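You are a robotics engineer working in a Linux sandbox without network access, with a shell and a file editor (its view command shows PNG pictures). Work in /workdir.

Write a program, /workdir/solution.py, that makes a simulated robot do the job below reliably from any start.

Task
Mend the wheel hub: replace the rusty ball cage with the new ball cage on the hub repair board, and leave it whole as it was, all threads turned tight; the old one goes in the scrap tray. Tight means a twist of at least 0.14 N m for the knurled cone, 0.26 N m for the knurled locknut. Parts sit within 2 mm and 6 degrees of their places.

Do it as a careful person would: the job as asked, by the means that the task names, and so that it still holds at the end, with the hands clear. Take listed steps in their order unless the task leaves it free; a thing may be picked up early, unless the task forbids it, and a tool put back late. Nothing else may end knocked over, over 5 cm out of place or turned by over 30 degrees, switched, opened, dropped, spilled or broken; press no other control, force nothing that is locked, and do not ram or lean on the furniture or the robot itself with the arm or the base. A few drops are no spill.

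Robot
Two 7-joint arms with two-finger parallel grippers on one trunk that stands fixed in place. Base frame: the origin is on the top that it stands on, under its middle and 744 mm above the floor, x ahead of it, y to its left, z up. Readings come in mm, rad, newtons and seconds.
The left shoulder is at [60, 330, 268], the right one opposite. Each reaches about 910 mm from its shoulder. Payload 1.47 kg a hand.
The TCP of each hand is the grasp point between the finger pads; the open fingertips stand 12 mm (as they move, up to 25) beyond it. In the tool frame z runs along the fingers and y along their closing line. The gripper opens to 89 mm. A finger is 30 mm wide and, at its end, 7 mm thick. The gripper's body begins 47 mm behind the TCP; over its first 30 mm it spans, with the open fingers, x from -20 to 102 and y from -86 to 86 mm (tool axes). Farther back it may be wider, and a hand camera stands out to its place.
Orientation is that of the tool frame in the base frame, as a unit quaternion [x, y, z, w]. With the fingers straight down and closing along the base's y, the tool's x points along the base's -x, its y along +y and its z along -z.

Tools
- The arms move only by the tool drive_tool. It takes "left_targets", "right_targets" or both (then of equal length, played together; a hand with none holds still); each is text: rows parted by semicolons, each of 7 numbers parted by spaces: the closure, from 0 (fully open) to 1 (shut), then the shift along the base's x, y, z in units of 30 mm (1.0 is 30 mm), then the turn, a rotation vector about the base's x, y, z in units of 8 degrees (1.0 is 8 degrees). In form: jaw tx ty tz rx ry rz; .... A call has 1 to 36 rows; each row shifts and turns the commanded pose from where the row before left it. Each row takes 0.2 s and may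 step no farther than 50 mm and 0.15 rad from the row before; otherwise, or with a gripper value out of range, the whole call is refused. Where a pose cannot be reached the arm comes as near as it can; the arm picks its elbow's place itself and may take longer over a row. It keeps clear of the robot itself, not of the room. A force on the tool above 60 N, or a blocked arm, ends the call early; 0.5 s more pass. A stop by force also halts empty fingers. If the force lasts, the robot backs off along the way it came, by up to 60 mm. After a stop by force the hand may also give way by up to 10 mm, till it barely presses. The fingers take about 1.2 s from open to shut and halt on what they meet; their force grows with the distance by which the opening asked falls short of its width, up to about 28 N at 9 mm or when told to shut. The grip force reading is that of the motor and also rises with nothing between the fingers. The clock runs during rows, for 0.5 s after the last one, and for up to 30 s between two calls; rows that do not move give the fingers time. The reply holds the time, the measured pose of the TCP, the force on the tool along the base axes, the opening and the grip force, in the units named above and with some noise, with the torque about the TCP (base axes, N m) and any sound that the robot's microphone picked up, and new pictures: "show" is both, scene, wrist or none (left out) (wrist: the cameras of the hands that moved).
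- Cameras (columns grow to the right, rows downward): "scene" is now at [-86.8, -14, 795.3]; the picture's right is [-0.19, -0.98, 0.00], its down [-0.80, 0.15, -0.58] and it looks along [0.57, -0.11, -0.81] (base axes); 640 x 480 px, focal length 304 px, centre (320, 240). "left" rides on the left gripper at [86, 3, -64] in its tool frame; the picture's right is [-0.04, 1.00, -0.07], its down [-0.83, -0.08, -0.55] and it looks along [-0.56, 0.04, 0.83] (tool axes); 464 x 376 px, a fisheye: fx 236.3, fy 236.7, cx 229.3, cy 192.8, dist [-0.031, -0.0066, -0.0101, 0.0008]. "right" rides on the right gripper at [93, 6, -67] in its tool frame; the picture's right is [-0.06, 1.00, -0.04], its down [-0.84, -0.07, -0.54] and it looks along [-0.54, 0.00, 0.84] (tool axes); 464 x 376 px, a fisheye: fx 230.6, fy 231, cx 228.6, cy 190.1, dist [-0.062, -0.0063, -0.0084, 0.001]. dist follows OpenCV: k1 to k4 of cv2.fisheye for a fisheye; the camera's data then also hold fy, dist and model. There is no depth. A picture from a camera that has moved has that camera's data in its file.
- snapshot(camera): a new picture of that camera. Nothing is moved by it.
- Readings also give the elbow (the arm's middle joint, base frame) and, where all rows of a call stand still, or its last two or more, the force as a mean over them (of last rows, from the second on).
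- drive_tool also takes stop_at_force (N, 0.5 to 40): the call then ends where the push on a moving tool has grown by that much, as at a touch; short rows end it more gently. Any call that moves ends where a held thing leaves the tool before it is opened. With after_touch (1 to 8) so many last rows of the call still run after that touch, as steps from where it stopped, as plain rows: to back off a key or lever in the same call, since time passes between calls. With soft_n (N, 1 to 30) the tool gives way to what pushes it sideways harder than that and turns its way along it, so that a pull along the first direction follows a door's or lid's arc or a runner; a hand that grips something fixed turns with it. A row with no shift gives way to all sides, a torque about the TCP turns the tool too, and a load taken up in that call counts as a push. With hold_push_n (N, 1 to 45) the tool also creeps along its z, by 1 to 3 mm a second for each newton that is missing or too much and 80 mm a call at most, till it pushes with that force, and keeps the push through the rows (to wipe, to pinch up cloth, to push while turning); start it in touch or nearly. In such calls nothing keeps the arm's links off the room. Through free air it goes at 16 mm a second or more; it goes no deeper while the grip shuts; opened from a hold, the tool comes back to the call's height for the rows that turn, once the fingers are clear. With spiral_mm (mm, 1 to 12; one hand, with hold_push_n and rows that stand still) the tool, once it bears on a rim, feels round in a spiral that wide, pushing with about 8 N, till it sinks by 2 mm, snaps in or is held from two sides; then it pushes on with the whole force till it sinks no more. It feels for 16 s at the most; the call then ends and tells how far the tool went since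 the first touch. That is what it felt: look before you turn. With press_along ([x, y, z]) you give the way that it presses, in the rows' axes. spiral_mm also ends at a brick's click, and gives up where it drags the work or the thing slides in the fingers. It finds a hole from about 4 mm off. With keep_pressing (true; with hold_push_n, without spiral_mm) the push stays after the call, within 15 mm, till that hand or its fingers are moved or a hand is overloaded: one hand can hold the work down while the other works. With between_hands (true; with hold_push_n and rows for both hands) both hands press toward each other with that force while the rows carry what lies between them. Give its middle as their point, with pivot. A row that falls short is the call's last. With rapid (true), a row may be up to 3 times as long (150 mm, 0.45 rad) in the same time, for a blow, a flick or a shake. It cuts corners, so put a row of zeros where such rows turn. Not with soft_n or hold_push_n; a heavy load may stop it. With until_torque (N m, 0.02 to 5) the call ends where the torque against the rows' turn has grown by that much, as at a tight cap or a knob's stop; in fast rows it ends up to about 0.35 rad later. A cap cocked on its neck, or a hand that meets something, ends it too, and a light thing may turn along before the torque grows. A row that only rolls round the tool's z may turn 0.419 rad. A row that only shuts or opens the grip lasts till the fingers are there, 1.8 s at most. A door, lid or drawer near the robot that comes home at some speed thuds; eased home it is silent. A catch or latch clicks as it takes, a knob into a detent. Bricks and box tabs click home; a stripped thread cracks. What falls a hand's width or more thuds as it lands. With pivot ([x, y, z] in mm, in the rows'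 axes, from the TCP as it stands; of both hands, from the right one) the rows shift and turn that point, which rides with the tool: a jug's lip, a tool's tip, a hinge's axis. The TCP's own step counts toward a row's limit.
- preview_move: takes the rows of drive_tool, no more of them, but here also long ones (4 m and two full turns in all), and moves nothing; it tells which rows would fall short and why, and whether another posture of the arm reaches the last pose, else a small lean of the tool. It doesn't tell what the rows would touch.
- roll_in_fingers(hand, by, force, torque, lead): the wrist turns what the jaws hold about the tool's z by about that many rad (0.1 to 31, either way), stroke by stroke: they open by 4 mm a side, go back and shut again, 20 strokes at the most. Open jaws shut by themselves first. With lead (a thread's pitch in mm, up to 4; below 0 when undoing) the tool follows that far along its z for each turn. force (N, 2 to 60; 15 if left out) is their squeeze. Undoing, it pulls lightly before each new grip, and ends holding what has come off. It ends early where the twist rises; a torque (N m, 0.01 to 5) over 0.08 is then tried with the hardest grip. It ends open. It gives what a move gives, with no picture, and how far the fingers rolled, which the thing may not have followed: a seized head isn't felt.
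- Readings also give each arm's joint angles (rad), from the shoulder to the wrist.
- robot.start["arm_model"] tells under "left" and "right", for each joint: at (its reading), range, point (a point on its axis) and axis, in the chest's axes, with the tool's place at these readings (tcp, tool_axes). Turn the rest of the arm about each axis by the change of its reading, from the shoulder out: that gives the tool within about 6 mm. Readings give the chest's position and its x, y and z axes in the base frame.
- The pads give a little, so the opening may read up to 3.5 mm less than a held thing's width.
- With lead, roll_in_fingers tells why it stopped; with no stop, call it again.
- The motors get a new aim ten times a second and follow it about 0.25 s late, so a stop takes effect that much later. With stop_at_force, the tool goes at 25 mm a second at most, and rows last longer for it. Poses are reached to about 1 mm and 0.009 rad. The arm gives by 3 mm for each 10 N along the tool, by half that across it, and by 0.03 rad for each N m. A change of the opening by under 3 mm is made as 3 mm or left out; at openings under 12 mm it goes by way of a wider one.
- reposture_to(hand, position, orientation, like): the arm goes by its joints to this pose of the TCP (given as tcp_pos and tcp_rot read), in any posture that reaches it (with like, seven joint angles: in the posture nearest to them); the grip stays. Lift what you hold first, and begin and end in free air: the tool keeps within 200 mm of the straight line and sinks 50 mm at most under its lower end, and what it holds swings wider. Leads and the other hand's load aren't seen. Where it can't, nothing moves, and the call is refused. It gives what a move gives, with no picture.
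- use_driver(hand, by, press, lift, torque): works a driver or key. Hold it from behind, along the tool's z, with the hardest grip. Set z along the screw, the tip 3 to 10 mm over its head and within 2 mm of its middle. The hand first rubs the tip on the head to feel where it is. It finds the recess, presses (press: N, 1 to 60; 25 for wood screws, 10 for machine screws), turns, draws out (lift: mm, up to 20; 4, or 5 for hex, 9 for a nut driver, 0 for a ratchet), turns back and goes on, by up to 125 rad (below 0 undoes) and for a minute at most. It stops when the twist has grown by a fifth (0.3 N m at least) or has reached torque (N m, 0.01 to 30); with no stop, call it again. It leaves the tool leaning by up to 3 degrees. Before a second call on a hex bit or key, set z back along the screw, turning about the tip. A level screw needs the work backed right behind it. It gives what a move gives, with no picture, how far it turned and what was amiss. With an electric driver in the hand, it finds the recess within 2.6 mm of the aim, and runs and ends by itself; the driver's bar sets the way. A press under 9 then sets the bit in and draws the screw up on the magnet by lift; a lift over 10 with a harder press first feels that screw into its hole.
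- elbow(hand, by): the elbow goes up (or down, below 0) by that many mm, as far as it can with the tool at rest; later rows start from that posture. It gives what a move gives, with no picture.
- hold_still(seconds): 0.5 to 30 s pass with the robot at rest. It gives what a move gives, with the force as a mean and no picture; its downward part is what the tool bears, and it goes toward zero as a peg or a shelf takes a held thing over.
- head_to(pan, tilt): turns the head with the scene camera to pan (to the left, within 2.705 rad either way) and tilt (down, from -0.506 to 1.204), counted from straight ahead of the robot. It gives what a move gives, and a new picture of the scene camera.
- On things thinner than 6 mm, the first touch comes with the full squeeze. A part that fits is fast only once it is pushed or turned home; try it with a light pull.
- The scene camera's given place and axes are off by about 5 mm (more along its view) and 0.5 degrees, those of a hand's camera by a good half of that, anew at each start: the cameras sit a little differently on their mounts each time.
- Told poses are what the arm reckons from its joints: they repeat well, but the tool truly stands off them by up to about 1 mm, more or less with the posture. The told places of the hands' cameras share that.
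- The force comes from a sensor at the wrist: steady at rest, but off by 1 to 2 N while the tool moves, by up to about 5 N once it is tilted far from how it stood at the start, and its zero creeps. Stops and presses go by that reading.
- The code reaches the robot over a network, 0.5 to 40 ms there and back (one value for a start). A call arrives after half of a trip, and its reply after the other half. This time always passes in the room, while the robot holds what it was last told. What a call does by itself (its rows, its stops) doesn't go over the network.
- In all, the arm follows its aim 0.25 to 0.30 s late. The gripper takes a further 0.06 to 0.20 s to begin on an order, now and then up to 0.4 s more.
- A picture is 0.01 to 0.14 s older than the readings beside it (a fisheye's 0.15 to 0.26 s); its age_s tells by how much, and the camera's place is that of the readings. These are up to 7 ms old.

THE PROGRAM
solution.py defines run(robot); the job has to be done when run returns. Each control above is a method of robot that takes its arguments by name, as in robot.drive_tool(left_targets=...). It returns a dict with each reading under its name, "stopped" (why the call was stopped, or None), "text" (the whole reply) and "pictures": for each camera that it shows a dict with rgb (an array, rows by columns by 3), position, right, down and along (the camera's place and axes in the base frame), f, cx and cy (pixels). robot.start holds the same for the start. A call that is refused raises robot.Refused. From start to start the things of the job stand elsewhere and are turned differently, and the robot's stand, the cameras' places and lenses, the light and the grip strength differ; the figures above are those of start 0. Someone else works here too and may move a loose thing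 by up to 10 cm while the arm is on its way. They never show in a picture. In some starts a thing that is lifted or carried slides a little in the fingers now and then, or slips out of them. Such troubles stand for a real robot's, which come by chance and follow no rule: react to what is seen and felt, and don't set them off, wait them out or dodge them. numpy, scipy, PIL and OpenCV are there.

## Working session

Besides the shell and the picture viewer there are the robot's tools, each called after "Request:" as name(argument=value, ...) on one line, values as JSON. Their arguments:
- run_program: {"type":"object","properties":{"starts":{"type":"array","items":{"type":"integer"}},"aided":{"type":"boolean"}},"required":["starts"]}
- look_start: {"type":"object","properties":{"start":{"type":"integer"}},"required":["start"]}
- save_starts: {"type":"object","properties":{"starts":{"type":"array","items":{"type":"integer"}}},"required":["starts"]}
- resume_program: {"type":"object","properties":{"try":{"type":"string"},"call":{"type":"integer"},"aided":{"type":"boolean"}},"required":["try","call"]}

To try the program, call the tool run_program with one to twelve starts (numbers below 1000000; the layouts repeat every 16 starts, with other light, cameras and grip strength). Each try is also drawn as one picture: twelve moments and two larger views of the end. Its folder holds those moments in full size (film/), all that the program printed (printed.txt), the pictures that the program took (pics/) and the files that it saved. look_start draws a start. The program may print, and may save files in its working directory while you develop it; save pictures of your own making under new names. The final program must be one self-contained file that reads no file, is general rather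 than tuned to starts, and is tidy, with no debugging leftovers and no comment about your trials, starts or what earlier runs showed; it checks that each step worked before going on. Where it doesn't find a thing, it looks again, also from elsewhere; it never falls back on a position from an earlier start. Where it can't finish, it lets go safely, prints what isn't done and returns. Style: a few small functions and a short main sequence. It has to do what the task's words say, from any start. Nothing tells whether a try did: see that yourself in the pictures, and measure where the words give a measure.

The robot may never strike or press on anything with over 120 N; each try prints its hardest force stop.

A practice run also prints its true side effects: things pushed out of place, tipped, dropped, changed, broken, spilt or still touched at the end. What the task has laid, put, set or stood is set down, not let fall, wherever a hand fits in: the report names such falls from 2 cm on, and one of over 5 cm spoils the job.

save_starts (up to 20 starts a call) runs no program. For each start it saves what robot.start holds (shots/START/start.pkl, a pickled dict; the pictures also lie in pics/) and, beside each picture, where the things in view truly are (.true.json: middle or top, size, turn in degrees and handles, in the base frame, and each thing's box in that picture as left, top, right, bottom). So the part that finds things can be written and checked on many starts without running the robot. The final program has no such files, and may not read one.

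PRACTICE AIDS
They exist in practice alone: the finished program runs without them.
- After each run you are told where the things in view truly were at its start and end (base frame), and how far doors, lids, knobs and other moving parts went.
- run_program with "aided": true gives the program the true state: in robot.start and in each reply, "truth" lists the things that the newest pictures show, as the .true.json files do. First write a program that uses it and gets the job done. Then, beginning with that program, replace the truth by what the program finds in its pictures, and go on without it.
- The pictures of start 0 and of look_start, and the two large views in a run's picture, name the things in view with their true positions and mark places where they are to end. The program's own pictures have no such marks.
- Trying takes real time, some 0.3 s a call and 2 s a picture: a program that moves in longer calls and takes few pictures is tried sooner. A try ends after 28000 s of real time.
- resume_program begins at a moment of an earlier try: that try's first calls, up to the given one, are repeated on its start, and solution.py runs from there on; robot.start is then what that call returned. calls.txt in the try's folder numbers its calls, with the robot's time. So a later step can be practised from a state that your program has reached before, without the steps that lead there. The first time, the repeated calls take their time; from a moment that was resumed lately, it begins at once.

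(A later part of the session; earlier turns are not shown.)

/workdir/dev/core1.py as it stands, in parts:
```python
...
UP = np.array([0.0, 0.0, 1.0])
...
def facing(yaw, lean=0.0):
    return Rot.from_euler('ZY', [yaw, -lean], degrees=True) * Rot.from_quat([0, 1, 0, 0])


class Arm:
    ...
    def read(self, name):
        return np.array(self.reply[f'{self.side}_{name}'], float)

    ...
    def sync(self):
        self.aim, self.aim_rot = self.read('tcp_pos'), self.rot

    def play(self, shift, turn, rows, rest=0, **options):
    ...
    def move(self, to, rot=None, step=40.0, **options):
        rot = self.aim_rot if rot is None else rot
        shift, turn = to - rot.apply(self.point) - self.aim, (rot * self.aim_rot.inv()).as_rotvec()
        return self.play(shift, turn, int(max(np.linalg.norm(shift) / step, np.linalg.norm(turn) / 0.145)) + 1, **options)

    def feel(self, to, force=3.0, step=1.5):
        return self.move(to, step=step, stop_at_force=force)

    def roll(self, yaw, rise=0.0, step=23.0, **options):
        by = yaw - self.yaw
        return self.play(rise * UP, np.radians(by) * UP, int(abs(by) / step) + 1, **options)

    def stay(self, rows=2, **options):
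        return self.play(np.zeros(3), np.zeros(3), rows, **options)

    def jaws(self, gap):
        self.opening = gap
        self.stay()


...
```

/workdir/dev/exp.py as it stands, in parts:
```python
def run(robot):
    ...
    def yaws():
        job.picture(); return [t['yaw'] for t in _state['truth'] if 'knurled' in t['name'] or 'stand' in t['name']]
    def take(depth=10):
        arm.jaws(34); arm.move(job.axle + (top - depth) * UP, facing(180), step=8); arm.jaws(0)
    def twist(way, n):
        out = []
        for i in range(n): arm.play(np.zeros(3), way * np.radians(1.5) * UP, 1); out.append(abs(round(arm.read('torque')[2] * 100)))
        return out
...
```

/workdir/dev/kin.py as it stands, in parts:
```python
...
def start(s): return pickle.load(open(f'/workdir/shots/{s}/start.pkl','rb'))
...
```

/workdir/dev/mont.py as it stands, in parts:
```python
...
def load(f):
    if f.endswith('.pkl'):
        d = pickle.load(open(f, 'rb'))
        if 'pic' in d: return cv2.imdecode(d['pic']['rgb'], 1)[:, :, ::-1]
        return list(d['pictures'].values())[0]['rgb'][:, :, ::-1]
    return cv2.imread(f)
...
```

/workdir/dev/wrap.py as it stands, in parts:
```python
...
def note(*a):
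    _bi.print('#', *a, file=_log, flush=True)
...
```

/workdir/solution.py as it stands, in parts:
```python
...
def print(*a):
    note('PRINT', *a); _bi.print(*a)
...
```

View /tmp/a.png

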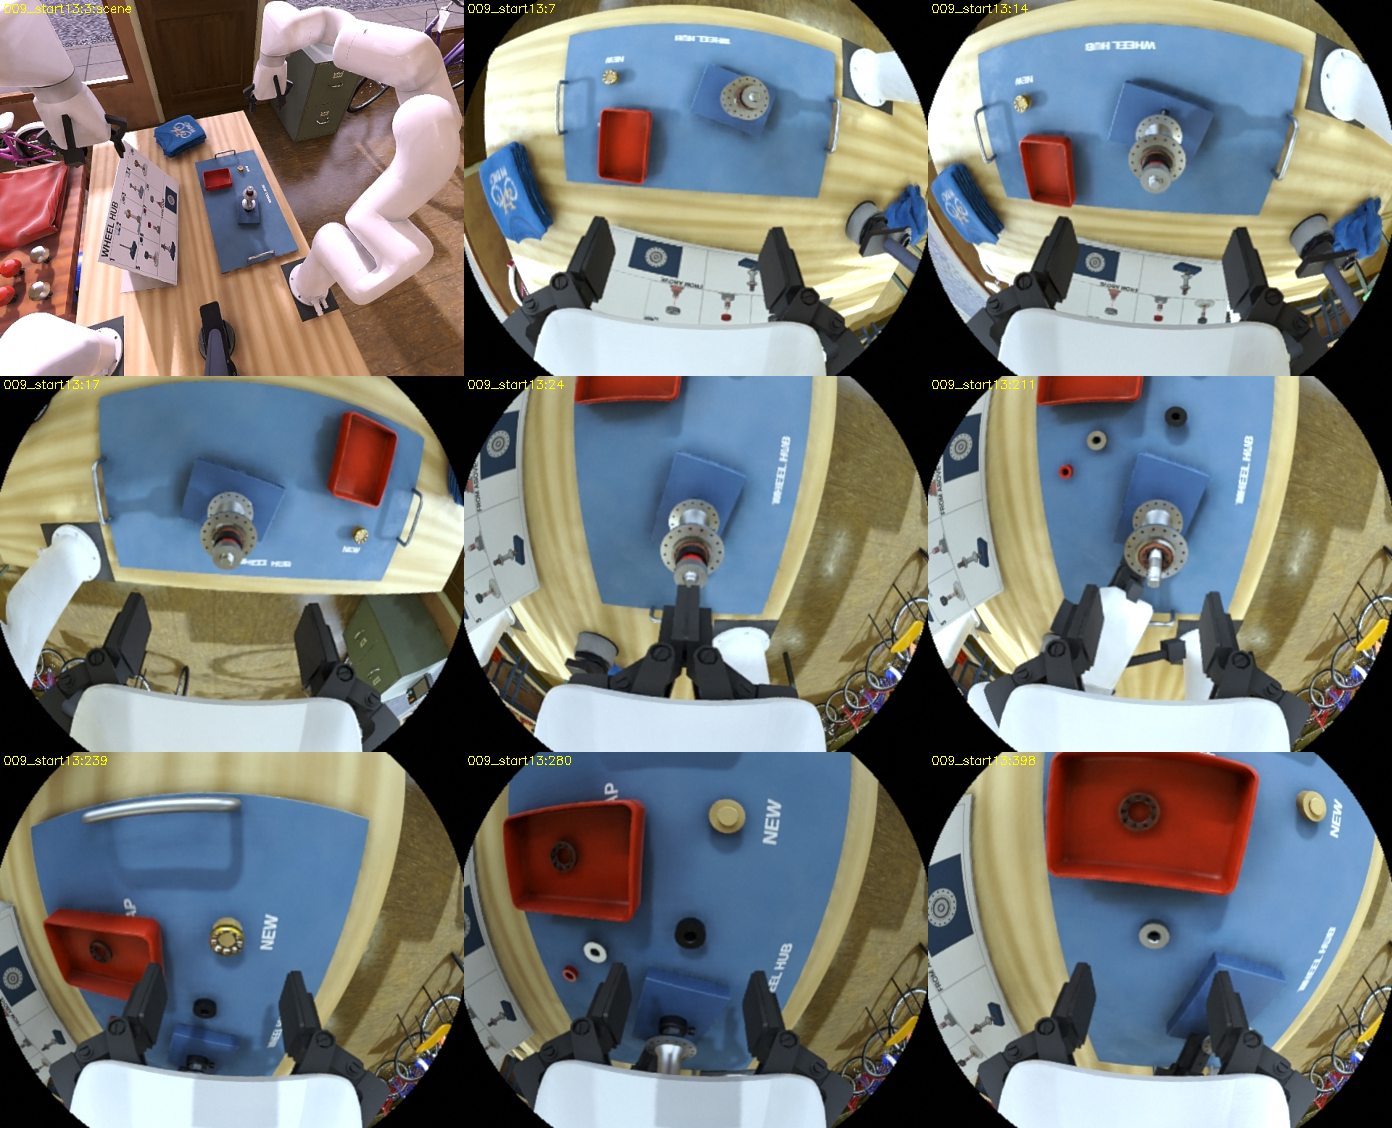

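```bash
cd /workdir && for r in 010_start2 011_start2; do sed -n '/^def run(robot)/,/practice logging/p' runs/$r/solution.py | awk '/^def run/{n++} n==2' | tail -n +8 | cut -c1-220; grep -h "^#" runs/$r/log.txt | grep -v "PINCH\|LEFT" | cut -c1-330; done; for s in 0 1 3 4 6 7 13 18; do echo -n "$s: "; grep "take>jaws" runs/012_start$s/log.txt | sed -n '2p;4p' | awk '{printf "%s %s %s | ", $4,$6,$8}'; python3 - <<E
import sys; sys.path.insert(0,'dev')
import pickle,glob
d=pickle.load(open(sorted(glob.glob('runs/012_start$s/p*_right.pkl'))[0],'rb'))
print([ (t['size']) for t in d['truth'] if 'locknut' in t['name'] or 'axle stand' in t['name']])
E
done
```

```text
            arm.jaws(0)
            s = arm.roll(150 + way * max(4 * step, 16), step=step, until_torque=lim)
            job.picture()
            y = [t['yaw'] for t in _state['truth'] if 'knurled' in t['name']]
            note('TRIAL', depth, step, way, lim, bool(s), arm.gap, y)
            if not s: break
    trial(8, 2, (0.2, 0.25, 0.3, 0.35, 0.4, 0.5))
    trial(8, 23, (0.25, 0.3, 0.35, 0.4, 0.5))
    trial(14, 2, (0.25, 0.3, 0.35, 0.4, 0.5))
    trial(14, 23, (0.3, 0.35, 0.4, 0.5))
    trial(22, 2, (0.25, 0.3, 0.35, 0.4, 0.5))
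    trial(22, 23, (0.3, 0.35, 0.4, 0.5))


# ---- practice logging ----
# TRIAL 8 2 1 0.2 False 22.4 [-162.0, 16.0]
# TRIAL 8 23 1 0.25 False 22.4 [-162.0, 16.0]
# TRIAL 14 2 1 0.25 False 22.0 [-161.0, 16.0]
# TRIAL 14 23 1 0.3 False 22.4 [-161.0, 16.0]
# TRIAL 22 2 1 0.25 False 22.8 [-161.0, 16.0]
# TRIAL 22 23 1 0.3 False 23.2 [-161.0, 16.0]
    note('tighten small steps'); take()
    for i in range(12): arm.play(np.zeros(3), -np.radians(1.5) * UP, 1)
    yaws()
    note('pull'); take(13)
    for i in range(6): arm.play(1.6 * UP, np.zeros(3), 1)
    note('side'); take()
    for i in range(4): arm.play(np.array([0, 1.5, 0]), np.zeros(3), 1)
    for i in range(3): arm.play(np.zeros(3), -np.radians(3) * UP, 1)
    arm.play(np.array([0, -6., 0]), np.zeros(3), 3)
    note('top push'); arm.jaws(31); arm.move(job.axle + (top + 2) * UP, facing(180), step=8); arm.jaws(15)
    arm.stay(8, hold_push_n=40, keep_pressing=True)
    for i in range(3): arm.play(np.zeros(3), -np.radians(8) * UP, 2, hold_push_n=40, keep_pressing=True)
    arm.move(job.axle + (top + 3) * UP, facing(180), step=4)
    yaws()
    note('roll'); arm.jaws(31); arm.move(job.axle + (top - 8) * UP, facing(180), step=8)
    arm.reply = robot.roll_in_fingers(hand='right', by=-1.5, force=60, torque=0.6, lead=-0.93); arm.sync()
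    note(arm.reply['text'][-600:].replace('\n', ' | '))
    yaws()


# ---- practice logging ----
# tighten small steps
# YAWS [-162.0, 16.0, 15.0]
# pull
# side
# top push
# YAWS [-161.0, 16.0, 15.0]
# roll
# 34, 0.188, 1.997, -1.695, 0.424, 0.492] | left_elbow: [153.2, 160.0, 493.8] | right_tcp_pos: [349.7, -256.1, 150.2] | right_tcp_rot: [0.734, 0.679, -0.002, -0.004] | right_contact_force: [0.0, -0.5, -0.2] | right_mean force: [0.45, -0.94, -0.33] | right_torque: [0.09, 0.01, 0.0] | right_finger_gap: 35.2 | right_grip_force: 0.1
# YAWS [-161.0, 16.0, 15.0]
0: 346.4,-234.3,177.8 F0.1,-2.6,0.1 g25.2/28.3 | [[26.0, 26.0, 9.0], [129.0, 91.0, 163.0]]
1: 321.3,-238.2,158.3 F-0.5,-1.8,0 g22.4/27.7 | [[23.0, 23.0, 8.0], [113.0, 79.0, 142.0]]
3: 330.3,-211.5,169.6 F0,0.6,0.1 g23.7/27.8 | [[24.0, 24.0, 8.0], [120.0, 84.0, 152.0]]
4: 349.2,-197.4,170.3 F-0.2,0,-0.1 g23.6/27.5 | [[24.0, 24.0, 8.0], [122.0, 85.0, 153.0]]
6: 323.7,-206.3,159.8 F0.2,-2.4,0.3 g22.9/27.6 | [[23.0, 23.0, 8.0], [116.0, 81.0, 147.0]]
7: 350.7,-202.2,172.7 F1.7,-1.5,0.2 g25.1/28 | [[25.0, 25.0, 8.0], [127.0, 89.0, 160.0]]
13: 360.1,-217.7,164.1 F-0.2,0.4,0.2 g23.3/27.1 | [[23.0, 23.0, 8.0], [117.0, 82.0, 147.0]]
18: 349.9,-249.7,161.3 F0,1.8,-0.1 g22/28.4 | [[22.0, 22.0, 7.0], [112.0, 79.0, 142.0]]
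```

```bash
cd /workdir && python3 - <<'E'
s=open('dev/exp.py').read()
s=s[:s.index("    def twist(way, n):")]
s+='''    def twist(way, n, by=2.0):
        out = []
        for i in range(n):
            arm.play(np.zeros(3), way * np.radians(by) * UP, 1); out.append(abs(round(arm.read('torque')[2] * 100)))
            if out[-1] > 58: break
        return ' '.join(map(str, out))
    note('RES yaw', round(k, 3), arm.gap, yaws())
    for i in range(2):
        arm.jaws(34); arm.roll(285); arm.jaws(0)
        if arm.roll(15, rise=-0.7, step=12, until_torque=0.07): break
    arm.jaws(34); arm.roll(180); take(10)
    note('RES seat', yaws())
    note('RES d10', twist(-1, 26, 2.5), yaws())
    for d in (5.5, 15):
        take(d); note('RES d%g' % d, twist(-1, 10), arm.gap, yaws())
    arm.jaws(31); arm.move(job.axle + (top - 10) * UP, facing(180), step=8)
    arm.reply = robot.roll_in_fingers(hand='right', by=1.5, force=60, torque=0.45, lead=1); arm.sync()
    note('RES roll', [l for l in arm.reply['text'].split('\\n') if not l.startswith(('left', 'right', 'chest', 'head', 'time'))], yaws())
'''
open('dev/exp.py','w').write(s)
E
cat dev/core1.py dev/exp.py dev/wrap.py > solution.py
```

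```text
(no output)
```

Request:
run_program(starts=[1,17,34,6,8,10,11,14,15,13,5,0], aided=true)

```text
start 1: the program ran to its end; ended at 107 s after 98 calls; force stops 0; side effects: overhaul axle is still touched; picture: runs/013_start1/film.png
truly, at the start (base frame, mm): ball cage middle [508.0, -258.0, 22.0], turned 173.0 degrees; hub shell middle [320.0, -238.0, 86.0], turned -13.0 degrees; ball cage middle [320.0, -238.0, 119.0], turned -13.0 degrees; knurled cone middle [320.0, -238.0, 124.0], turned -13.0 degrees; knurled locknut middle [320.0, -238.0, 142.0], turned -13.0 degrees; overhaul scrap top [495.0, -128.0, 12.0], turned -177.0 degrees; wheel hub leaflet middle [319.0, 87.0, 126.0], turned 4.0 degrees; scrap tray middle [495.0, -128.0, 22.0], turned -177.0 degrees; axle stand middle [320.0, -238.0, 80.0], turned -13.0 degrees; hub repair board middle [369.0, -217.0, 20.0], turned 1.0 degrees
truly, at the end (base frame, mm): ball cage middle [508.0, -259.0, 22.0], turned 173.0 degrees; hub shell middle [321.0, -238.0, 86.0], turned -14.0 degrees; ball cage middle [321.0, -238.0, 119.0], turned -14.0 degrees; axle spacer middle [321.0, -238.0, 134.0], turned -14.0 degrees; knurled cone middle [321.0, -238.0, 124.0], turned -14.0 degrees; knurled locknut middle [321.0, -238.0, 142.0], turned -25.0 degrees; overhaul scrap top [495.0, -129.0, 12.0], turned -177.0 degrees; axle stand middle [321.0, -238.0, 80.0], turned -13.0 degrees; hub repair board middle [369.0, -218.0, 20.0], turned 1.0 degrees; scrap tray middle [495.0, -129.0, 22.0], turned -177.0 degrees; wheel hub leaflet middle [319.0, 87.0, 126.0], turned 4.0 degrees

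start 17: the program ran to its end; ended at 111 s after 98 calls; force stops 0; side effects: overhaul axle is still touched; picture: runs/013_start17/film.png
truly, at the start (base frame, mm): ball cage middle [508.0, -258.0, 22.0], turned 173.0 degrees; hub shell middle [320.0, -238.0, 86.0], turned -13.0 degrees; ball cage middle [320.0, -238.0, 119.0], turned -13.0 degrees; knurled cone middle [320.0, -238.0, 124.0], turned -13.0 degrees; knurled locknut middle [320.0, -238.0, 142.0], turned -13.0 degrees; overhaul scrap top [495.0, -128.0, 12.0], turned -177.0 degrees; wheel hub leaflet middle [319.0, 87.0, 126.0], turned 4.0 degrees; scrap tray middle [495.0, -128.0, 22.0], turned -177.0 degrees; axle stand middle [320.0, -238.0, 80.0], turned -13.0 degrees; hub repair board middle [369.0, -217.0, 20.0], turned 1.0 degrees
truly, at the end (base frame, mm): ball cage middle [508.0, -259.0, 22.0], turned 173.0 degrees; hub shell middle [321.0, -240.0, 86.0], turned -13.0 degrees; ball cage middle [321.0, -240.0, 119.0], turned -13.0 degrees; axle spacer middle [321.0, -240.0, 134.0], turned -14.0 degrees; knurled cone middle [321.0, -240.0, 124.0], turned -13.0 degrees; knurled locknut middle [321.0, -240.0, 142.0], turned -28.0 degrees; overhaul scrap top [495.0, -129.0, 12.0], turned -177.0 degrees; axle stand middle [321.0, -240.0, 80.0], turned -13.0 degrees; hub repair board middle [369.0, -218.0, 20.0], turned 1.0 degrees; scrap tray middle [495.0, -129.0, 22.0], turned -177.0 degrees; wheel hub leaflet middle [319.0, 87.0, 126.0], turned 4.0 degrees

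start 34: the program ran to its end; ended at 105 s after 98 calls; force stops 0; side effects: overhaul axle is still touched; picture: runs/013_start34/film.png
truly, at the start (base frame, mm): ball cage middle [539.0, -265.0, 26.0], turned -11.0 degrees; hub shell middle [350.0, -249.0, 90.0], turned 15.0 degrees; ball cage middle [350.0, -249.0, 122.0], turned 15.0 degrees; knurled cone middle [350.0, -249.0, 127.0], turned -162.0 degrees; knurled locknut middle [350.0, -249.0, 145.0], turned 15.0 degrees; overhaul scrap top [562.0, -347.0, 16.0], turned 166.0 degrees; wheel hub leaflet middle [287.0, 103.0, 127.0], turned -15.0 degrees; scrap tray middle [562.0, -347.0, 25.0], turned 166.0 degrees; axle stand middle [350.0, -249.0, 83.0], turned 15.0 degrees; hub repair board middle [395.0, -218.0, 24.0], turned 0.0 degrees
truly, at the end (base frame, mm): ball cage middle [539.0, -265.0, 26.0], turned -11.0 degrees; hub shell middle [351.0, -250.0, 90.0], turned 15.0 degrees; ball cage middle [351.0, -250.0, 122.0], turned 15.0 degrees; axle spacer middle [351.0, -250.0, 138.0], turned 15.0 degrees; knurled cone middle [351.0, -250.0, 127.0], turned -162.0 degrees; knurled locknut middle [351.0, -250.0, 145.0], turned 16.0 degrees; overhaul scrap top [562.0, -347.0, 16.0], turned 166.0 degrees; axle stand middle [351.0, -250.0, 83.0], turned 15.0 degrees; hub repair board middle [395.0, -219.0, 24.0], turned 0.0 degrees; scrap tray middle [562.0, -347.0, 25.0], turned 166.0 degrees; wheel hub leaflet middle [287.0, 103.0, 127.0], turned -15.0 degrees

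start 6: the program ran to its end; ended at 125 s after 102 calls; force stops 0; side effects: overhaul axle is still touched; picture: runs/013_start6/film.png
truly, at the start (base frame, mm): hub shell middle [324.0, -206.0, 86.0], turned 16.0 degrees; ball cage middle [525.0, -240.0, 19.0], turned -4.0 degrees; knurled cone middle [324.0, -206.0, 125.0], turned 16.0 degrees; knurled locknut middle [324.0, -206.0, 145.0], turned 164.0 degrees; rusty ball cage middle [324.0, -206.0, 120.0], turned 16.0 degrees; overhaul scrap top [508.0, -118.0, 10.0], turned -180.0 degrees; wheel hub leaflet middle [403.0, 144.0, 117.0], turned 1.0 degrees; scrap tray middle [508.0, -118.0, 21.0], turned -180.0 degrees; axle stand middle [324.0, -206.0, 79.0], turned 16.0 degrees; hub repair board middle [389.0, -200.0, 17.0], turned 1.0 degrees
truly, at the end (base frame, mm): hub shell middle [324.0, -206.0, 86.0], turned 16.0 degrees; ball cage middle [525.0, -240.0, 19.0], turned -4.0 degrees; axle spacer middle [324.0, -206.0, 136.0], turned 15.0 degrees; knurled cone middle [324.0, -206.0, 125.0], turned 16.0 degrees; knurled locknut middle [324.0, -206.0, 144.0], turned 18.0 degrees; rusty ball cage middle [324.0, -206.0, 120.0], turned 16.0 degrees; overhaul scrap top [509.0, -118.0, 10.0], turned -180.0 degrees; axle stand middle [324.0, -206.0, 79.0], turned 16.0 degrees; hub repair board middle [389.0, -200.0, 17.0], turned 1.0 degrees; scrap tray middle [509.0, -118.0, 21.0], turned -180.0 degrees; wheel hub leaflet middle [403.0, 144.0, 117.0], turned 1.0 degrees

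start 8: the program ran to its end; ended at 91 s after 71 calls; force stops 0; side effects: overhaul axle is still touched; picture: runs/013_start8/film.png
truly, at the start (base frame, mm): ball cage middle [507.0, -309.0, 22.0], turned -5.0 degrees; hub shell middle [323.0, -254.0, 97.0], turned 1.0 degrees; ball cage middle [323.0, -254.0, 134.0], turned 1.0 degrees; knurled cone middle [323.0, -254.0, 140.0], turned 1.0 degrees; knurled locknut middle [323.0, -254.0, 160.0], turned 1.0 degrees; overhaul scrap top [513.0, -226.0, 13.0], turned -178.0 degrees; wheel hub leaflet middle [408.0, 77.0, 129.0], turned -5.0 degrees; axle stand middle [323.0, -254.0, 90.0], turned 1.0 degrees; hub repair board middle [373.0, -253.0, 20.0], turned -5.0 degrees; scrap tray middle [513.0, -226.0, 24.0], turned -178.0 degrees
truly, at the end (base frame, mm): ball cage middle [507.0, -310.0, 22.0], turned -5.0 degrees; hub shell middle [323.0, -255.0, 97.0], turned 1.0 degrees; ball cage middle [323.0, -255.0, 134.0], turned 1.0 degrees; axle spacer middle [323.0, -255.0, 152.0], turned 0.0 degrees; knurled cone middle [323.0, -255.0, 140.0], turned 1.0 degrees; knurled locknut middle [323.0, -255.0, 160.0], turned -16.0 degrees; overhaul scrap top [513.0, -227.0, 13.0], turned -178.0 degrees; axle stand middle [323.0, -255.0, 90.0], turned 1.0 degrees; hub repair board middle [373.0, -254.0, 20.0], turned -5.0 degrees; scrap tray middle [513.0, -227.0, 24.0], turned -178.0 degrees; wheel hub leaflet middle [408.0, 77.0, 129.0], turned -5.0 degrees

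start 10: the program ran to its end; ended at 127 s after 102 calls; force stops 0; side effects: overhaul axle is still touched; picture: runs/013_start10/film.png
truly, at the start (base frame, mm): ball cage middle [565.0, -239.0, 15.0], turned -9.0 degrees; hub shell middle [332.0, -214.0, 80.0], turned -4.0 degrees; knurled cone middle [332.0, -214.0, 117.0], turned -4.0 degrees; knurled locknut middle [332.0, -214.0, 136.0], turned 146.0 degrees; overhaul scrap top [555.0, -306.0, 6.0], turned -8.0 degrees; wheel hub leaflet middle [311.0, 60.0, 114.0], turned -3.0 degrees; axle stand middle [332.0, -214.0, 73.0], turned -4.0 degrees; hub repair board middle [427.0, -195.0, 13.0], turned 0.0 degrees
truly, at the end (base frame, mm): ball cage middle [565.0, -239.0, 15.0], turned -9.0 degrees; hub shell middle [332.0, -215.0, 80.0], turned -4.0 degrees; ball cage middle [332.0, -215.0, 112.0], turned -4.0 degrees; axle spacer middle [332.0, -215.0, 128.0], turned -5.0 degrees; knurled cone middle [332.0, -215.0, 117.0], turned -5.0 degrees; knurled locknut middle [332.0, -215.0, 135.0], turned -9.0 degrees; overhaul scrap top [555.0, -307.0, 6.0], turned -8.0 degrees; axle stand middle [332.0, -215.0, 73.0], turned -4.0 degrees; hub repair board middle [428.0, -196.0, 13.0], turned 0.0 degrees; wheel hub leaflet middle [311.0, 60.0, 114.0], turned -3.0 degrees; scrap tray middle [555.0, -307.0, 15.0], turned -8.0 degrees

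start 11: the program ran to its end; ended at 111 s after 98 calls; force stops 0; side effects: overhaul axle is still touched; picture: runs/013_start11/film.png
truly, at the start (base frame, mm): hub shell middle [362.0, -230.0, 95.0], turned -6.0 degrees; ball cage middle [568.0, -258.0, 26.0], turned -1.0 degrees; knurled cone middle [362.0, -230.0, 135.0], turned -6.0 degrees; knurled locknut middle [362.0, -230.0, 155.0], turned -128.0 degrees; overhaul scrap top [553.0, -163.0, 16.0], turned -82.0 degrees; wheel hub leaflet middle [412.0, 118.0, 140.0], turned -1.0 degrees; axle stand middle [362.0, -230.0, 88.0], turned -6.0 degrees; hub repair board middle [422.0, -209.0, 24.0], turned -1.0 degrees
truly, at the end (base frame, mm): hub shell middle [362.0, -231.0, 95.0], turned -6.0 degrees; ball cage middle [568.0, -258.0, 26.0], turned -1.0 degrees; axle spacer middle [363.0, -231.0, 146.0], turned -7.0 degrees; knurled cone middle [362.0, -231.0, 135.0], turned -6.0 degrees; knurled locknut middle [362.0, -231.0, 154.0], turned -12.0 degrees; rusty ball cage middle [362.0, -231.0, 129.0], turned -6.0 degrees; overhaul scrap top [554.0, -164.0, 16.0], turned -82.0 degrees; axle stand middle [362.0, -231.0, 88.0], turned -6.0 degrees; hub repair board middle [422.0, -209.0, 24.0], turned -1.0 degrees; scrap tray middle [554.0, -164.0, 27.0], turned -82.0 degrees; wheel hub leaflet middle [412.0, 118.0, 140.0], turned -1.0 degrees

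start 14: the program ran to its end; ended at 122 s after 102 calls; force stops 0; side effects: overhaul axle is still touched; picture: runs/013_start14/film.png
truly, at the start (base frame, mm): hub shell middle [319.0, -221.0, 86.0], turned -17.0 degrees; ball cage middle [546.0, -244.0, 20.0], turned 167.0 degrees; axle spacer middle [319.0, -221.0, 134.0], turned -17.0 degrees; knurled cone middle [319.0, -221.0, 124.0], turned 125.0 degrees; knurled locknut middle [319.0, -221.0, 142.0], turned -71.0 degrees; rusty ball cage middle [319.0, -221.0, 119.0], turned -17.0 degrees; overhaul scrap top [554.0, -135.0, 11.0], turned 104.0 degrees; wheel hub leaflet middle [425.0, 81.0, 125.0], turned 9.0 degrees; scrap tray middle [554.0, -135.0, 22.0], turned 104.0 degrees; hub repair board middle [412.0, -202.0, 18.0], turned 0.0 degrees; axle stand middle [319.0, -221.0, 79.0], turned -17.0 degrees; folded blue t-shirt middle [824.0, -56.0, 46.0]
truly, at the end (base frame, mm): hub shell middle [319.0, -221.0, 86.0], turned -18.0 degrees; ball cage middle [546.0, -245.0, 20.0], turned 167.0 degrees; axle spacer middle [319.0, -221.0, 134.0], turned -173.0 degrees; knurled cone middle [319.0, -221.0, 124.0], turned -31.0 degrees; knurled locknut middle [319.0, -221.0, 142.0], turned -31.0 degrees; rusty ball cage middle [319.0, -221.0, 118.0], turned -19.0 degrees; overhaul scrap top [554.0, -136.0, 11.0], turned 104.0 degrees; axle stand middle [319.0, -221.0, 79.0], turned -17.0 degrees; hub repair board middle [412.0, -202.0, 18.0], turned 0.0 degrees; scrap tray middle [554.0, -136.0, 22.0], turned 104.0 degrees; wheel hub leaflet middle [425.0, 81.0, 125.0], turned 9.0 degrees

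start 15: the program ran to its end; ended at 110 s after 98 calls; force stops 0; side effects: overhaul axle is still touched; picture: runs/013_start15/film.png
truly, at the start (base frame, mm): hub shell middle [322.0, -221.0, 93.0], turned 9.0 degrees; ball cage middle [545.0, -290.0, 18.0], turned -67.0 degrees; axle spacer middle [322.0, -221.0, 147.0], turned 9.0 degrees; knurled cone middle [322.0, -221.0, 136.0], turned 9.0 degrees; knurled locknut middle [322.0, -221.0, 156.0], turned 9.0 degrees; rusty ball cage middle [322.0, -221.0, 130.0], turned 9.0 degrees; overhaul scrap top [540.0, -188.0, 7.0], turned -8.0 degrees; wheel hub leaflet middle [437.0, 84.0, 133.0], turned 5.0 degrees; scrap tray middle [540.0, -188.0, 17.0], turned -8.0 degrees; axle stand middle [322.0, -221.0, 85.0], turned 9.0 degrees; hub repair board middle [402.0, -230.0, 16.0], turned -5.0 degrees
truly, at the end (base frame, mm): hub shell middle [323.0, -221.0, 93.0], turned 9.0 degrees; ball cage middle [545.0, -291.0, 18.0], turned -67.0 degrees; axle spacer middle [323.0, -221.0, 147.0], turned 7.0 degrees; knurled cone middle [323.0, -221.0, 136.0], turned 7.0 degrees; knurled locknut middle [323.0, -221.0, 156.0], turned 4.0 degrees; rusty ball cage middle [323.0, -221.0, 130.0], turned 8.0 degrees; overhaul scrap top [540.0, -189.0, 7.0], turned -8.0 degrees; axle stand middle [323.0, -221.0, 85.0], turned 9.0 degrees; hub repair board middle [402.0, -231.0, 16.0], turned -5.0 degrees; scrap tray middle [540.0, -189.0, 17.0], turned -8.0 degrees; wheel hub leaflet middle [437.0, 84.0, 133.0], turned 5.0 degrees

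start 13: the program ran to its end; ended at 106 s after 86 calls; force stops 0; side effects: overhaul axle is still touched; picture: runs/013_start13/film.png
truly, at the start (base frame, mm): hub shell middle [360.0, -217.0, 91.0], turned -16.0 degrees; ball cage middle [560.0, -250.0, 24.0], turned 19.0 degrees; axle spacer middle [360.0, -217.0, 141.0], turned -16.0 degrees; knurled cone middle [360.0, -217.0, 130.0], turned -16.0 degrees; knurled locknut middle [360.0, -217.0, 148.0], turned -16.0 degrees; rusty ball cage middle [360.0, -217.0, 125.0], turned -16.0 degrees; overhaul scrap top [531.0, -136.0, 14.0], turned -94.0 degrees; wheel hub leaflet middle [391.0, 151.0, 125.0], turned -9.0 degrees; scrap tray middle [531.0, -136.0, 24.0], turned -94.0 degrees; axle stand middle [360.0, -217.0, 84.0], turned -16.0 degrees; hub repair board middle [416.0, -203.0, 23.0], turned 0.0 degrees
truly, at the end (base frame, mm): hub shell middle [361.0, -218.0, 91.0], turned -17.0 degrees; ball cage middle [560.0, -250.0, 24.0], turned 19.0 degrees; axle spacer middle [361.0, -218.0, 141.0], turned -26.0 degrees; knurled cone middle [361.0, -218.0, 130.0], turned -25.0 degrees; knurled locknut middle [361.0, -218.0, 148.0], turned -63.0 degrees; rusty ball cage middle [361.0, -218.0, 125.0], turned -17.0 degrees; overhaul scrap top [532.0, -136.0, 14.0], turned -94.0 degrees; axle stand middle [361.0, -218.0, 84.0], turned -16.0 degrees; hub repair board middle [416.0, -204.0, 23.0], turned 0.0 degrees; scrap tray middle [532.0, -136.0, 24.0], turned -94.0 degrees; wheel hub leaflet middle [391.0, 151.0, 125.0], turned -9.0 degrees

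start 5: the program ran to its end; ended at 116 s after 98 calls; force stops 0; side effects: overhaul axle is still touched; picture: runs/013_start5/film.png
truly, at the start (base frame, mm): ball cage middle [520.0, -218.0, 22.0], turned 6.0 degrees; hub shell middle [335.0, -230.0, 91.0], turned 4.0 degrees; knurled cone middle [335.0, -230.0, 131.0], turned 4.0 degrees; knurled locknut middle [335.0, -230.0, 150.0], turned -151.0 degrees; overhaul scrap top [451.0, -136.0, 13.0], turned -142.0 degrees; wheel hub leaflet middle [361.0, 131.0, 137.0], turned -2.0 degrees; axle stand middle [335.0, -230.0, 84.0], turned 4.0 degrees; scrap tray middle [451.0, -136.0, 22.0], turned -142.0 degrees; hub repair board middle [385.0, -195.0, 20.0], turned 8.0 degrees
truly, at the end (base frame, mm): ball cage middle [520.0, -218.0, 22.0], turned 6.0 degrees; hub shell middle [335.0, -231.0, 91.0], turned 3.0 degrees; ball cage middle [335.0, -231.0, 125.0], turned 3.0 degrees; axle spacer middle [335.0, -231.0, 141.0], turned 1.0 degrees; knurled cone middle [335.0, -231.0, 131.0], turned 1.0 degrees; knurled locknut middle [335.0, -231.0, 149.0], turned -5.0 degrees; overhaul scrap top [452.0, -136.0, 13.0], turned -142.0 degrees; axle stand middle [335.0, -231.0, 84.0], turned 4.0 degrees; hub repair board middle [386.0, -195.0, 20.0], turned 8.0 degrees; scrap tray middle [452.0, -136.0, 22.0], turned -142.0 degrees; wheel hub leaflet middle [361.0, 131.0, 137.0], turned -2.0 degrees

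start 0: the program ran to its end; ended at 124 s after 102 calls; force stops 0; side effects: overhaul axle is still touched; picture: runs/013_start0/film.png
truly, at the start (base frame, mm): ball cage middle [547.0, -259.0, 23.0], turned 1.0 degrees; hub shell middle [346.0, -234.0, 98.0], turned -12.0 degrees; ball cage middle [346.0, -234.0, 136.0], turned -12.0 degrees; axle spacer middle [346.0, -234.0, 153.0], turned -12.0 degrees; knurled cone middle [346.0, -234.0, 141.0], turned -12.0 degrees; knurled locknut middle [346.0, -234.0, 163.0], turned 59.0 degrees; overhaul scrap top [547.0, -112.0, 13.0], turned -173.0 degrees; wheel hub leaflet middle [321.0, 121.0, 129.0], turned -10.0 degrees; axle stand middle [346.0, -234.0, 90.0], turned -12.0 degrees; hub repair board middle [401.0, -216.0, 21.0], turned 1.0 degrees; scrap tray middle [547.0, -112.0, 22.0], turned -173.0 degrees
truly, at the end (base frame, mm): ball cage middle [547.0, -259.0, 23.0], turned 1.0 degrees; hub shell middle [347.0, -235.0, 98.0], turned -12.0 degrees; ball cage middle [347.0, -235.0, 136.0], turned -12.0 degrees; axle spacer middle [347.0, -235.0, 153.0], turned -13.0 degrees; knurled cone middle [347.0, -235.0, 141.0], turned -12.0 degrees; knurled locknut middle [347.0, -235.0, 162.0], turned -17.0 degrees; overhaul scrap top [547.0, -113.0, 13.0], turned -173.0 degrees; axle stand middle [347.0, -235.0, 90.0], turned -12.0 degrees; hub repair board middle [401.0, -217.0, 21.0], turned 1.0 degrees; scrap tray middle [547.0, -113.0, 22.0], turned -173.0 degrees; wheel hub leaflet middle [321.0, 121.0, 129.0], turned -10.0 degrees
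```

```bash
cd /workdir; for s in 1 17 34 6 8 10 11 14 15 13 5 0; do echo -n "S$s "; grep -h "RES" runs/013_start$s/log.txt | grep -v roll | sed 's/# RES //; s/\.0//g; s/, / /g' | cut -c1-150; done; grep -h "RES roll" runs/013_start{1,8,13}/log.txt | cut -c1-500
```

```text
S1 yaw 0.934 22.4 [-13 -13 -13]
seat [-13 -15 -13]
d10 13 15 13 18 16 19 12 13 10 4 6 9 8 17 15 17 12 8 7 9 14 16 16 22 14 15 [-14 -22 -13]
d5.5 10 10 7 10 13 14 16 16 15 15 22.4 [-14 -23 -13]
d15 11 9 9 7 14 14 15 16 21 17 22.4 [-14 -24 -13]
S17 yaw 0.934 21.8 [-13 -13 -13]
seat [-13 -15 -13]
d10 19 24 19 21 24 27 23 21 15 18 13 12 14 14 17 22 20 18 16 16 14 14 22 23 26 22 [-13 -25 -13]
d5.5 20 15 16 17 11 18 20 22 21 27 22.2 [-13 -26 -13]
d15 18 21 17 14 17 15 17 21 26 24 21.8 [-13 -28 -13]
S34 yaw 0.934 22.4 [-162 16 16]
seat [-162 16 16]
d10 20 19 20 17 17 15 21 25 25 22 24 17 17 14 10 14 17 17 20 22 16 11 12 15 18 24 [-162 16 15]
d5.5 21 23 20 18 16 16 12 17 20 23 21.9 [-162 15 15]
d15 23 20 20 18 18 16 14 17 21 23 21.9 [-162 15 15]
S6 yaw 0.967 23.2 [16 164 16]
seat [16 32 16]
d10 11 12 15 16 19 19 24 20 17 16 13 8 6 8 10 12 15 14 12 13 10 4 14 17 20 21 [16 19 16]
d5.5 15 13 12 9 10 9 15 17 20 23 23.2 [16 19 16]
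d15 16 13 13 10 11 9 14 11 18 15 22.9 [16 18 16]
S8 yaw 166 25.5 [1 1 1]
seat [1 -1 1]
d10 21 25 31 58 46 52 47 39 38 42 56 62 [1 -13 1]
d5.5 50 48 60 25.2 [1 -14 1]
d15 46 56 52 65 25.2 [1 -15 1]
S10 yaw 0.934 22 [-4 146 -4]
seat [-4 13 -4]
d10 6 14 15 20 21 18 21 20 22 19 11 17 14 19 22 27 22 27 25 20 20 16 13 10 11 17 [-5 -7 -4]
d5.5 24 19 20 17 16 16 11 13 14 17 22 [-5 -8 -4]
d15 23 20 22 15 18 9 14 12 11 12 22 [-5 -8 -4]
S11 yaw 0.993 23.5 [-6 -128 -6]
seat [-6 9 -6]
d10 5 9 12 16 18 18 21 22 21 23 21 15 20 18 17 21 29 27 28 28 23 20 20 15 10 12 [-6 -11 -6]
d5.5 21 24 27 23 22 22 16 14 13 12 23.5 [-6 -11 -6]
d15 28 30 27 23 21 20 19 18 15 9 23.5 [-6 -12 -6]
S14 yaw 0.941 22.8 [125 -71 -17]
seat [-7 6 -17]
d10 10 10 11 12 12 17 16 19 16 23 25 25 30 26 23 23 20 23 17 21 24 29 31 25 23 21 [-21 -19 -17]
d5.5 23 19 20 22 26 29 27 24 29 24 22.8 [-21 -20 -17]
d15 24 23 28 31 30 22 25 26 28 33 22 [-31 -31 -17]
S15 yaw 166 25.3 [9 9 9]
seat [8 8 9]
d10 15 14 20 24 27 17 20 17 13 21 27 25 32 25 19 21 18 12 9 15 19 23 23 23 22 17 [8 6 9]
d5.5 13 12 19 22 28 23 25 20 23 18 25.6 [8 5 9]
d15 12 9 16 20 17 29 22 21 20 21 25.6 [8 4 9]
S13 yaw 0.967 23.3 [-16 -16 -16]
seat [-16 -16 -16]
d10 14 19 24 29 26 33 31 32 42 42 42 43 50 51 51 53 52 56 62 [-18 -52 -16]
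d5.5 52 46 49 43 43 42 38 38 33 40 22.9 [-18 -54 -16]
d15 36 50 40 50 67 22.9 [-25 -63 -16]
S5 yaw 0.98 23.7 [4 -151 4]
seat [4 23 4]
d10 9 11 13 15 20 26 21 19 20 17 24 25 29 31 31 34 29 25 25 22 20 15 16 17 24 28 [2 -3 4]
d5.5 26 22 20 16 15 16 18 22 26 27 23.7 [1 -3 4]
d15 27 24 20 16 16 15 16 18 22 23 23.3 [1 -4 4]
S0 yaw 172 25.5 [-12 59 -12]
seat [-12 1 -12]
d10 10 3 18 24 19 13 18 18 25 28 31 30 26 26 23 21 19 21 28 34 34 32 29 25 20 20 [-12 -15 -12]
d5.5 23 26 30 28 32 27 26 24 23 19 25.5 [-12 -16 -12]
d15 21 26 29 30 31 30 28 25 22 15 25.5 [-12 -17 -12]
# RES roll ['fingers rolled: 1.501', 'strokes: 2'] [-14.0, -25.0, -13.0]
# RES roll ['fingers rolled: 0.017', 'strokes: 2', 'stopped: the twist at the wrist rose to the torque asked for'] [1.0, -16.0, 1.0]
# RES roll ['fingers rolled: 0.017', 'strokes: 2', 'stopped: the twist at the wrist rose to the torque asked for'] [-25.0, -63.0, -16.0]
```

```bash
cd /workdir && for s in 8 13 6 15; do echo S$s; grep "twist" runs/013_start$s/log.txt | head -24 | awk '{printf "%s %s %s|", $6,$7,$8}' | sed 's/T0//g; s/ g/ /g'; echo; done; python3 - <<'E'
import pickle
d=pickle.load(open('shots/8/start.pkl','rb'))
print([k for k in d]); print(d['text'][-300:])
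E
sed -n '/# side/,/# top push/p' runs/011_start2/log.txt | cut -c1-120
```

```text
S8
F0.2,-1.6,-0.3 .21 25.5/27.8|F0.3,-0.9,-0.3 .25 25.5/28.1|F0,-0.7,-0.2 .31 25.5/27.8|F0.4,-0.5,-0.2 .58 25.5/28.2|F0.3,-1.4,-0.2 .46 25.5/28.1|F0.7,-0.2,-0.2 .52 25.5/28|F0.1,-1,-0.2 .47 25.5/27.9|F0.4,-0.8,-0.2 .39 25.2/28.2|F0,-0.8,-0.1 .38 25.2/27.9|F0.1,-0.6,-0.2 .42 25.2/27.2|F3,-1.6,-0.3 .56 25.2/27.3|F0.2,-0.5,0 .62 25.5/27.8|F2.2,-2.2,0.7 .5 25.2/28|F2.3,-2.5,0.9 .48 25.2/27.9|F2,-3,0.9 .6 25.2/27.6|F1,-0.9,-0.2 .46 25.2/27.6|F0.7,-0.9,-0.2 .56 24.8/27.4|F0.4,-1,0 .52 25.2/27.8|F0.1,-0.3,-0.2 .65 25.2/27.9|F0,0.1,-0.2  38.5/0|0.017', 'strokes: 2',|
S13
F0.5,0.2,0.1 .14 23.3/27.9|F0.2,-0.5,0.2 .19 23.3/27.8|F0,-0.7,0.2 .24 23.3/28.1|F-0.1,0.2,0.1 .29 23.3/27.8|F-0.1,-0.2,-0.1 .26 23.3/27.9|F-0.2,-0.6,0 .33 23.3/27.4|F0,-0.4,0.2 .31 23.3/28.3|F-0.3,-0.1,-0.1 .32 23.3/28.1|F0.1,0.1,0 .42 23.3/27.7|F0,-0.3,0.1 .42 23.3/28|F-0.1,0.1,0.1 .42 22.9/27.6|F-0.6,0.3,-0.1 .43 22.9/27.8|F0,-0.1,0 .5 22.9/28.1|F-0.1,-0.6,0.1 .51 22.9/28|F-0.3,-0.1,0.2 .51 22.9/27.5|F0.3,0.4,0 .53 22.9/28.4|F-0.3,0,0.1 .52 23.3/27.9|F0.5,-0.3,0.1 .56 23.3/28.1|F-0.2,-0.4,0 .62 23.3/27.7|F-0.1,-0.7,2.3 .52 23.3/28.2|F0.4,-0.7,2.4 .46 23.3/27.8|F0.2,-0.4,0.3 .49 23.3/27.7|F-0.1,-0.1,-0.1 .43 23.3/27.7|F0,-0.4,2.2 .43 23.3/28|
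S6
F0.5,-1.4,0 .11 22.9/28.4|F-0.1,-0.9,0 .12 22.9/27.8|F0,0,0.2 .15 22.9/27.3|F-0.1,0,0.1 .16 22.9/28|F-0.3,-0.5,0.2 .19 22.9/27.4|F-0.3,-1.1,0.1 .19 22.9/27.5|F0.2,-0.2,-0.4 .24 23.2/28.1|F0.2,-0.1,-0.2 .2 23.2/27.9|F-0.3,-0.8,0.2 .17 23.2/28.2|F-0.1,-0.1,-0.1 .16 23.2/27.5|F0,-0.1,0 .13 23.2/27.6|F0.1,-0.3,-0.1 .08 23.2/27.7|F-0.2,0,-0.1 .06 23.2/28.7|F0.2,0.2,-0.2 .08 22.9/27.6|F0.4,0,0 .1 22.9/28|F-0.1,0.3,0.2 .12 22.9/27.7|F-0.3,0.1,0 .15 23.2/28.1|F0.1,-0.3,0 .14 23.2/28|F-0.2,-0.2,0 .12 23.2/28|F0,0.2,0.2 .13 23.2/27.6|F0.2,0.1,0 .1 23.2/27.9|F-0.6,-0.3,0.2 .04 23.2/27.8|F0,0,-0.2 .14 22.9/27.9|F-0.1,0.3,-0.1 .17 22.9/28.8|
S15
F0,0.3,0.2 .15 25.3/28.1|F0.2,-0.1,0 .14 25.3/28|F0.2,-0.4,-0.1 .2 25.6/27.2|F0.1,-0.4,0.1 .24 25.6/27.2|F0.1,0.3,0.1 .27 25.6/27.7|F0,-0.3,0 .17 25.6/27.1|F0.2,0,0.2 .2 25.6/27.8|F0.2,0.2,0 .17 25.6/28|F-0.2,0.4,0.1 .13 25.6/27.8|F0.5,-0.1,0.1 .21 25.6/27.9|F0.2,0.1,0 .27 25.3/28|F-0.4,-0.1,0.4 .25 25.6/27.9|F0.1,-0.2,0 .32 25.6/28|F0.1,0,0.1 .25 25.6/27.9|F-0.9,0.6,0.3 .19 25.6/27.8|F0,-0.5,0 .21 25.6/28.1|F-0.2,-0.1,0.1 .18 25.6/27.7|F-0.1,0.1,0.1 .12 25.6/27.7|F0.3,-0.1,0 .09 25.6/27.7|F0.3,0.1,0.1 .15 25.3/28.2|F-0.1,0.4,0.2 .19 25.3/27.7|F0.1,0.4,0.1 .23 25.6/27.6|F0.5,0.3,0.2 .23 25.6/28.2|F-0.2,0.4,0 .23 25.6/28.1|
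['stopped', 'text', 'time', 'left_tcp_pos', 'left_tcp_rot', 'left_contact_force', 'left_torque', 'left_finger_gap', 'left_grip_force', 'left_joint angles', 'left_elbow', 'right_tcp_pos', 'right_tcp_rot', 'right_contact_force', 'right_torque', 'right_finger_gap', 'right_grip_force', 'right_joint angles', 'right_elbow', 'chest position', 'chest axes', 'head pan, tilt', 'pictures', 'arm_model']
0.01, 0.0]
right_finger_gap: 88.9
right_grip_force: 0.0
right_joint angles: [-0.965, -0.272, 0.529, 1.805, 0.136, 1.573, 2.688]
right_elbow: [62.2, -286.0, 562.1]
chest position: [-0.0, 0.1, 268.1]
chest axes: [[1.0, 0.0001, 0.0], [-0.0001, 1.0, 0.0], [0.0, 0.0, 1.0]]
head pan, tilt: [-0.417, 0.932]
# side
27 91s take>jaws 349.9,-249.5,163.7 R-179.9,-0.5,0.1 F-0.1,-0.4,0 T0 g30.8/0.1  
28 92s take>move 351.6,-248.7,172.1 R-179.9,0.3,-0.1 F-0.3,-0.2,0.3 T0 g30.8/0.1  
29 94s take>jaws 352.9,-249.4,174.9 R-179.8,0.5,0 F0.2,-3.9,4.7 T0.05 g8.8/28.1  
30 95s  352.9,-249.2,174.9 R-179.9,0.5,0.2 F-0.2,-6.3,5.5 T0.04 g8.8/28.5  
31 95s  352.4,-247.5,175.2 R-179.9,0.5,0.2 F-1.3,-8.3,6 T0.04 g8.8/28  
    TRUE hub shell 350 -249 90 yaw 15.0 tilt 1
    TRUE ball cage 350 -248 122 yaw 15.0 tilt 1
    TRUE axle spacer 350 -248 138 yaw 15.0 tilt 1
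    TRUE knurled cone 350 -248 128 yaw -162.0 tilt 1
    TRUE knurled locknut 350 -248 145 yaw 15.0 tilt 1
    TRUE axle stand 350 -249 83 yaw 15.0 tilt 1
32 96s  352.2,-246.8,175 R179.9,0.5,0.5 F-1.6,-9.5,6.7 T0.09 g8.8/27.8  
    TRUE hub shell 350 -248 90 yaw 15.0 tilt 1
    TRUE ball cage 350 -248 123 yaw 15.0 tilt 1
    TRUE knurled locknut 350 -248 146 yaw 15.0 tilt 1
33 97s  352.1,-246,175.3 R179.9,0.5,0.6 F-4.2,-12.2,10.3 T0.07 g8.8/27.7  
    TRUE hub shell 350 -248 91 yaw 15.0 tilt 1
    TRUE ball cage 350 -247 123 yaw 15.0 tilt 1
    TRUE axle spacer 350 -247 138 yaw 15.0 tilt 1
    TRUE knurled cone 350 -247 128 yaw -162.0 tilt 1
    TRUE knurled locknut 350 -247 146 yaw 15.0 tilt 1
    TRUE axle stand 350 -248 84 yaw 15.0 tilt 1
34 98s  352.3,-245.5,175.4 R177,0.2,0.6 F-3.4,-11.8,9.3 T0.06 g8.8/27.9  
    TRUE hub shell 350 -248 91 yaw 15.0 tilt 2
    TRUE ball cage 350 -247 123 yaw 15.0 tilt 2
    TRUE axle spacer 350 -246 139 yaw 15.0 tilt 2
    TRUE knurled cone 350 -247 128 yaw -162.0 tilt 2
    TRUE knurled locknut 350 -246 146 yaw 15.0 tilt 2
    TRUE axle stand 350 -248 84 yaw 15.0 tilt 2
35 98s  352.6,-245.8,175.4 R173.8,0.5,0.7 F-2,-10.5,8.4 T0.05 g8.8/27.8  
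    TRUE axle spacer 350 -246 138 yaw 15.0 tilt 1
    TRUE knurled locknut 350 -246 146 yaw 15.0 tilt 1
36 99s  352.7,-245.3,175.6 R170.9,0.5,0.5 F-2.1,-11.4,9.1 T0.06 g8.8/27.2  
    TRUE hub shell 350 -247 91 yaw 15.0 tilt 2
    TRUE ball cage 350 -246 123 yaw 15.0 tilt 2
    TRUE knurled cone 350 -246 128 yaw -162.0 tilt 2
    TRUE axle stand 350 -247 84 yaw 15.0 tilt 2
37 100s  353.6,-249.4,174.7 R170.9,0.6,-0 F1.2,-4.4,4.3 T0.01 g8.8/28.1  
    TRUE hub shell 351 -249 90 yaw 15.0 tilt 0
    TRUE ball cage 351 -249 122 yaw 15.0 tilt 0
    TRUE knurled locknut 351 -249 145 yaw 15.0 tilt 0
# top push
```

```bash
cd /workdir && python3 - <<'E'
s=open('dev/exp.py').read()
s=s[:s.index("    note('RES seat'")]
s+='''    T = lambda: round(arm.reply['time'])
    def fresh(d=10):
        arm.jaws(34); arm.roll(285); arm.move(job.axle + (top - d) * UP, facing(285), step=8); arm.jaws(0)
    def rows(rs, **kw):
        arm.reply = robot.drive_tool(right_targets='; '.join(' '.join('%.4f' % v for v in r) for r in rs), **kw); arm.sync(); return bool(arm.reply['stopped'])
    note('RES seat', yaws())
    arm.roll(90, step=4); note('RES slow', yaws())
    for lim in (0.24, 0.28, 0.34):
        fresh(); s = arm.roll(15, until_torque=lim); note('RES fast', lim, bool(s), round(arm.yaw), yaws())
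        if not s: break
    for lim in (0.26, 0.34, 0.45):
        fresh()
        try: s = rows([[1, 0, 0, 0, 0, 0, -8]] * 4, rapid=True, until_torque=lim)
        except robot.Refused: s = rows([[1, 0, 0, 0, 0, 0, -3.2]] * 10, rapid=True, until_torque=lim)
        note('RES rapid', lim, s, round(arm.yaw), yaws())
        if not s: break
    fresh(); s = rows(([[0.55, 0, 0, 0, 0, 0, -1]] * 3 + [[1, 0, 0, 0, 0, 0, -1]] * 3) * 5); note('RES impact', yaws())
    fresh(); s = rows([[1, 0, 0, 0, 0, 0, -3], [1, 0, 0, 0, 0, 0, 0]] * 10); note('RES jerks', yaws())
    arm.jaws(34); arm.roll(180); arm.move(job.axle + (top + 2) * UP, facing(180), step=8); arm.jaws(24.1 * k - 7.5)
    arm.feel(job.axle + (top - 4) * UP); face = arm.at[2]
    P = dict(hold_push_n=45, keep_pressing=True)
    arm.stay(8, **P); out = []
    for i in range(6): arm.play(np.zeros(3), -np.radians(5) * UP, 1, **P); out.append('%.2f/%.0f' % (arm.read('torque')[2], arm.force[2]))
    note('RES push', *out, arm.gap, round(face - top, 1))
    arm.move(job.axle + (top + 4) * UP, facing(arm.yaw), step=4); arm.sync(); note('RES ', yaws())
    arm.jaws(34); arm.move(job.axle + (top + 4) * UP, facing(180)); arm.move(job.axle + (face - 1.5) * UP, facing(180), step=2); arm.jaws(0); out = []
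    for i in range(14): arm.play(-0.6 * UP, -np.radians(4) * UP, 1); out.append('%.2f/%.0f/%.1f' % (arm.read('torque')[2], arm.force[2], arm.gap))
    note('RES bevel', *out, yaws())
    for i in range(3):
        for j in range(2): fresh(); arm.roll(15, step=4)
        note('RES long', T(), yaws())
'''
open('dev/exp.py','w').write(s)
E
cat dev/core1.py dev/exp.py dev/wrap.py > solution.py
```

```text
(no output)
```

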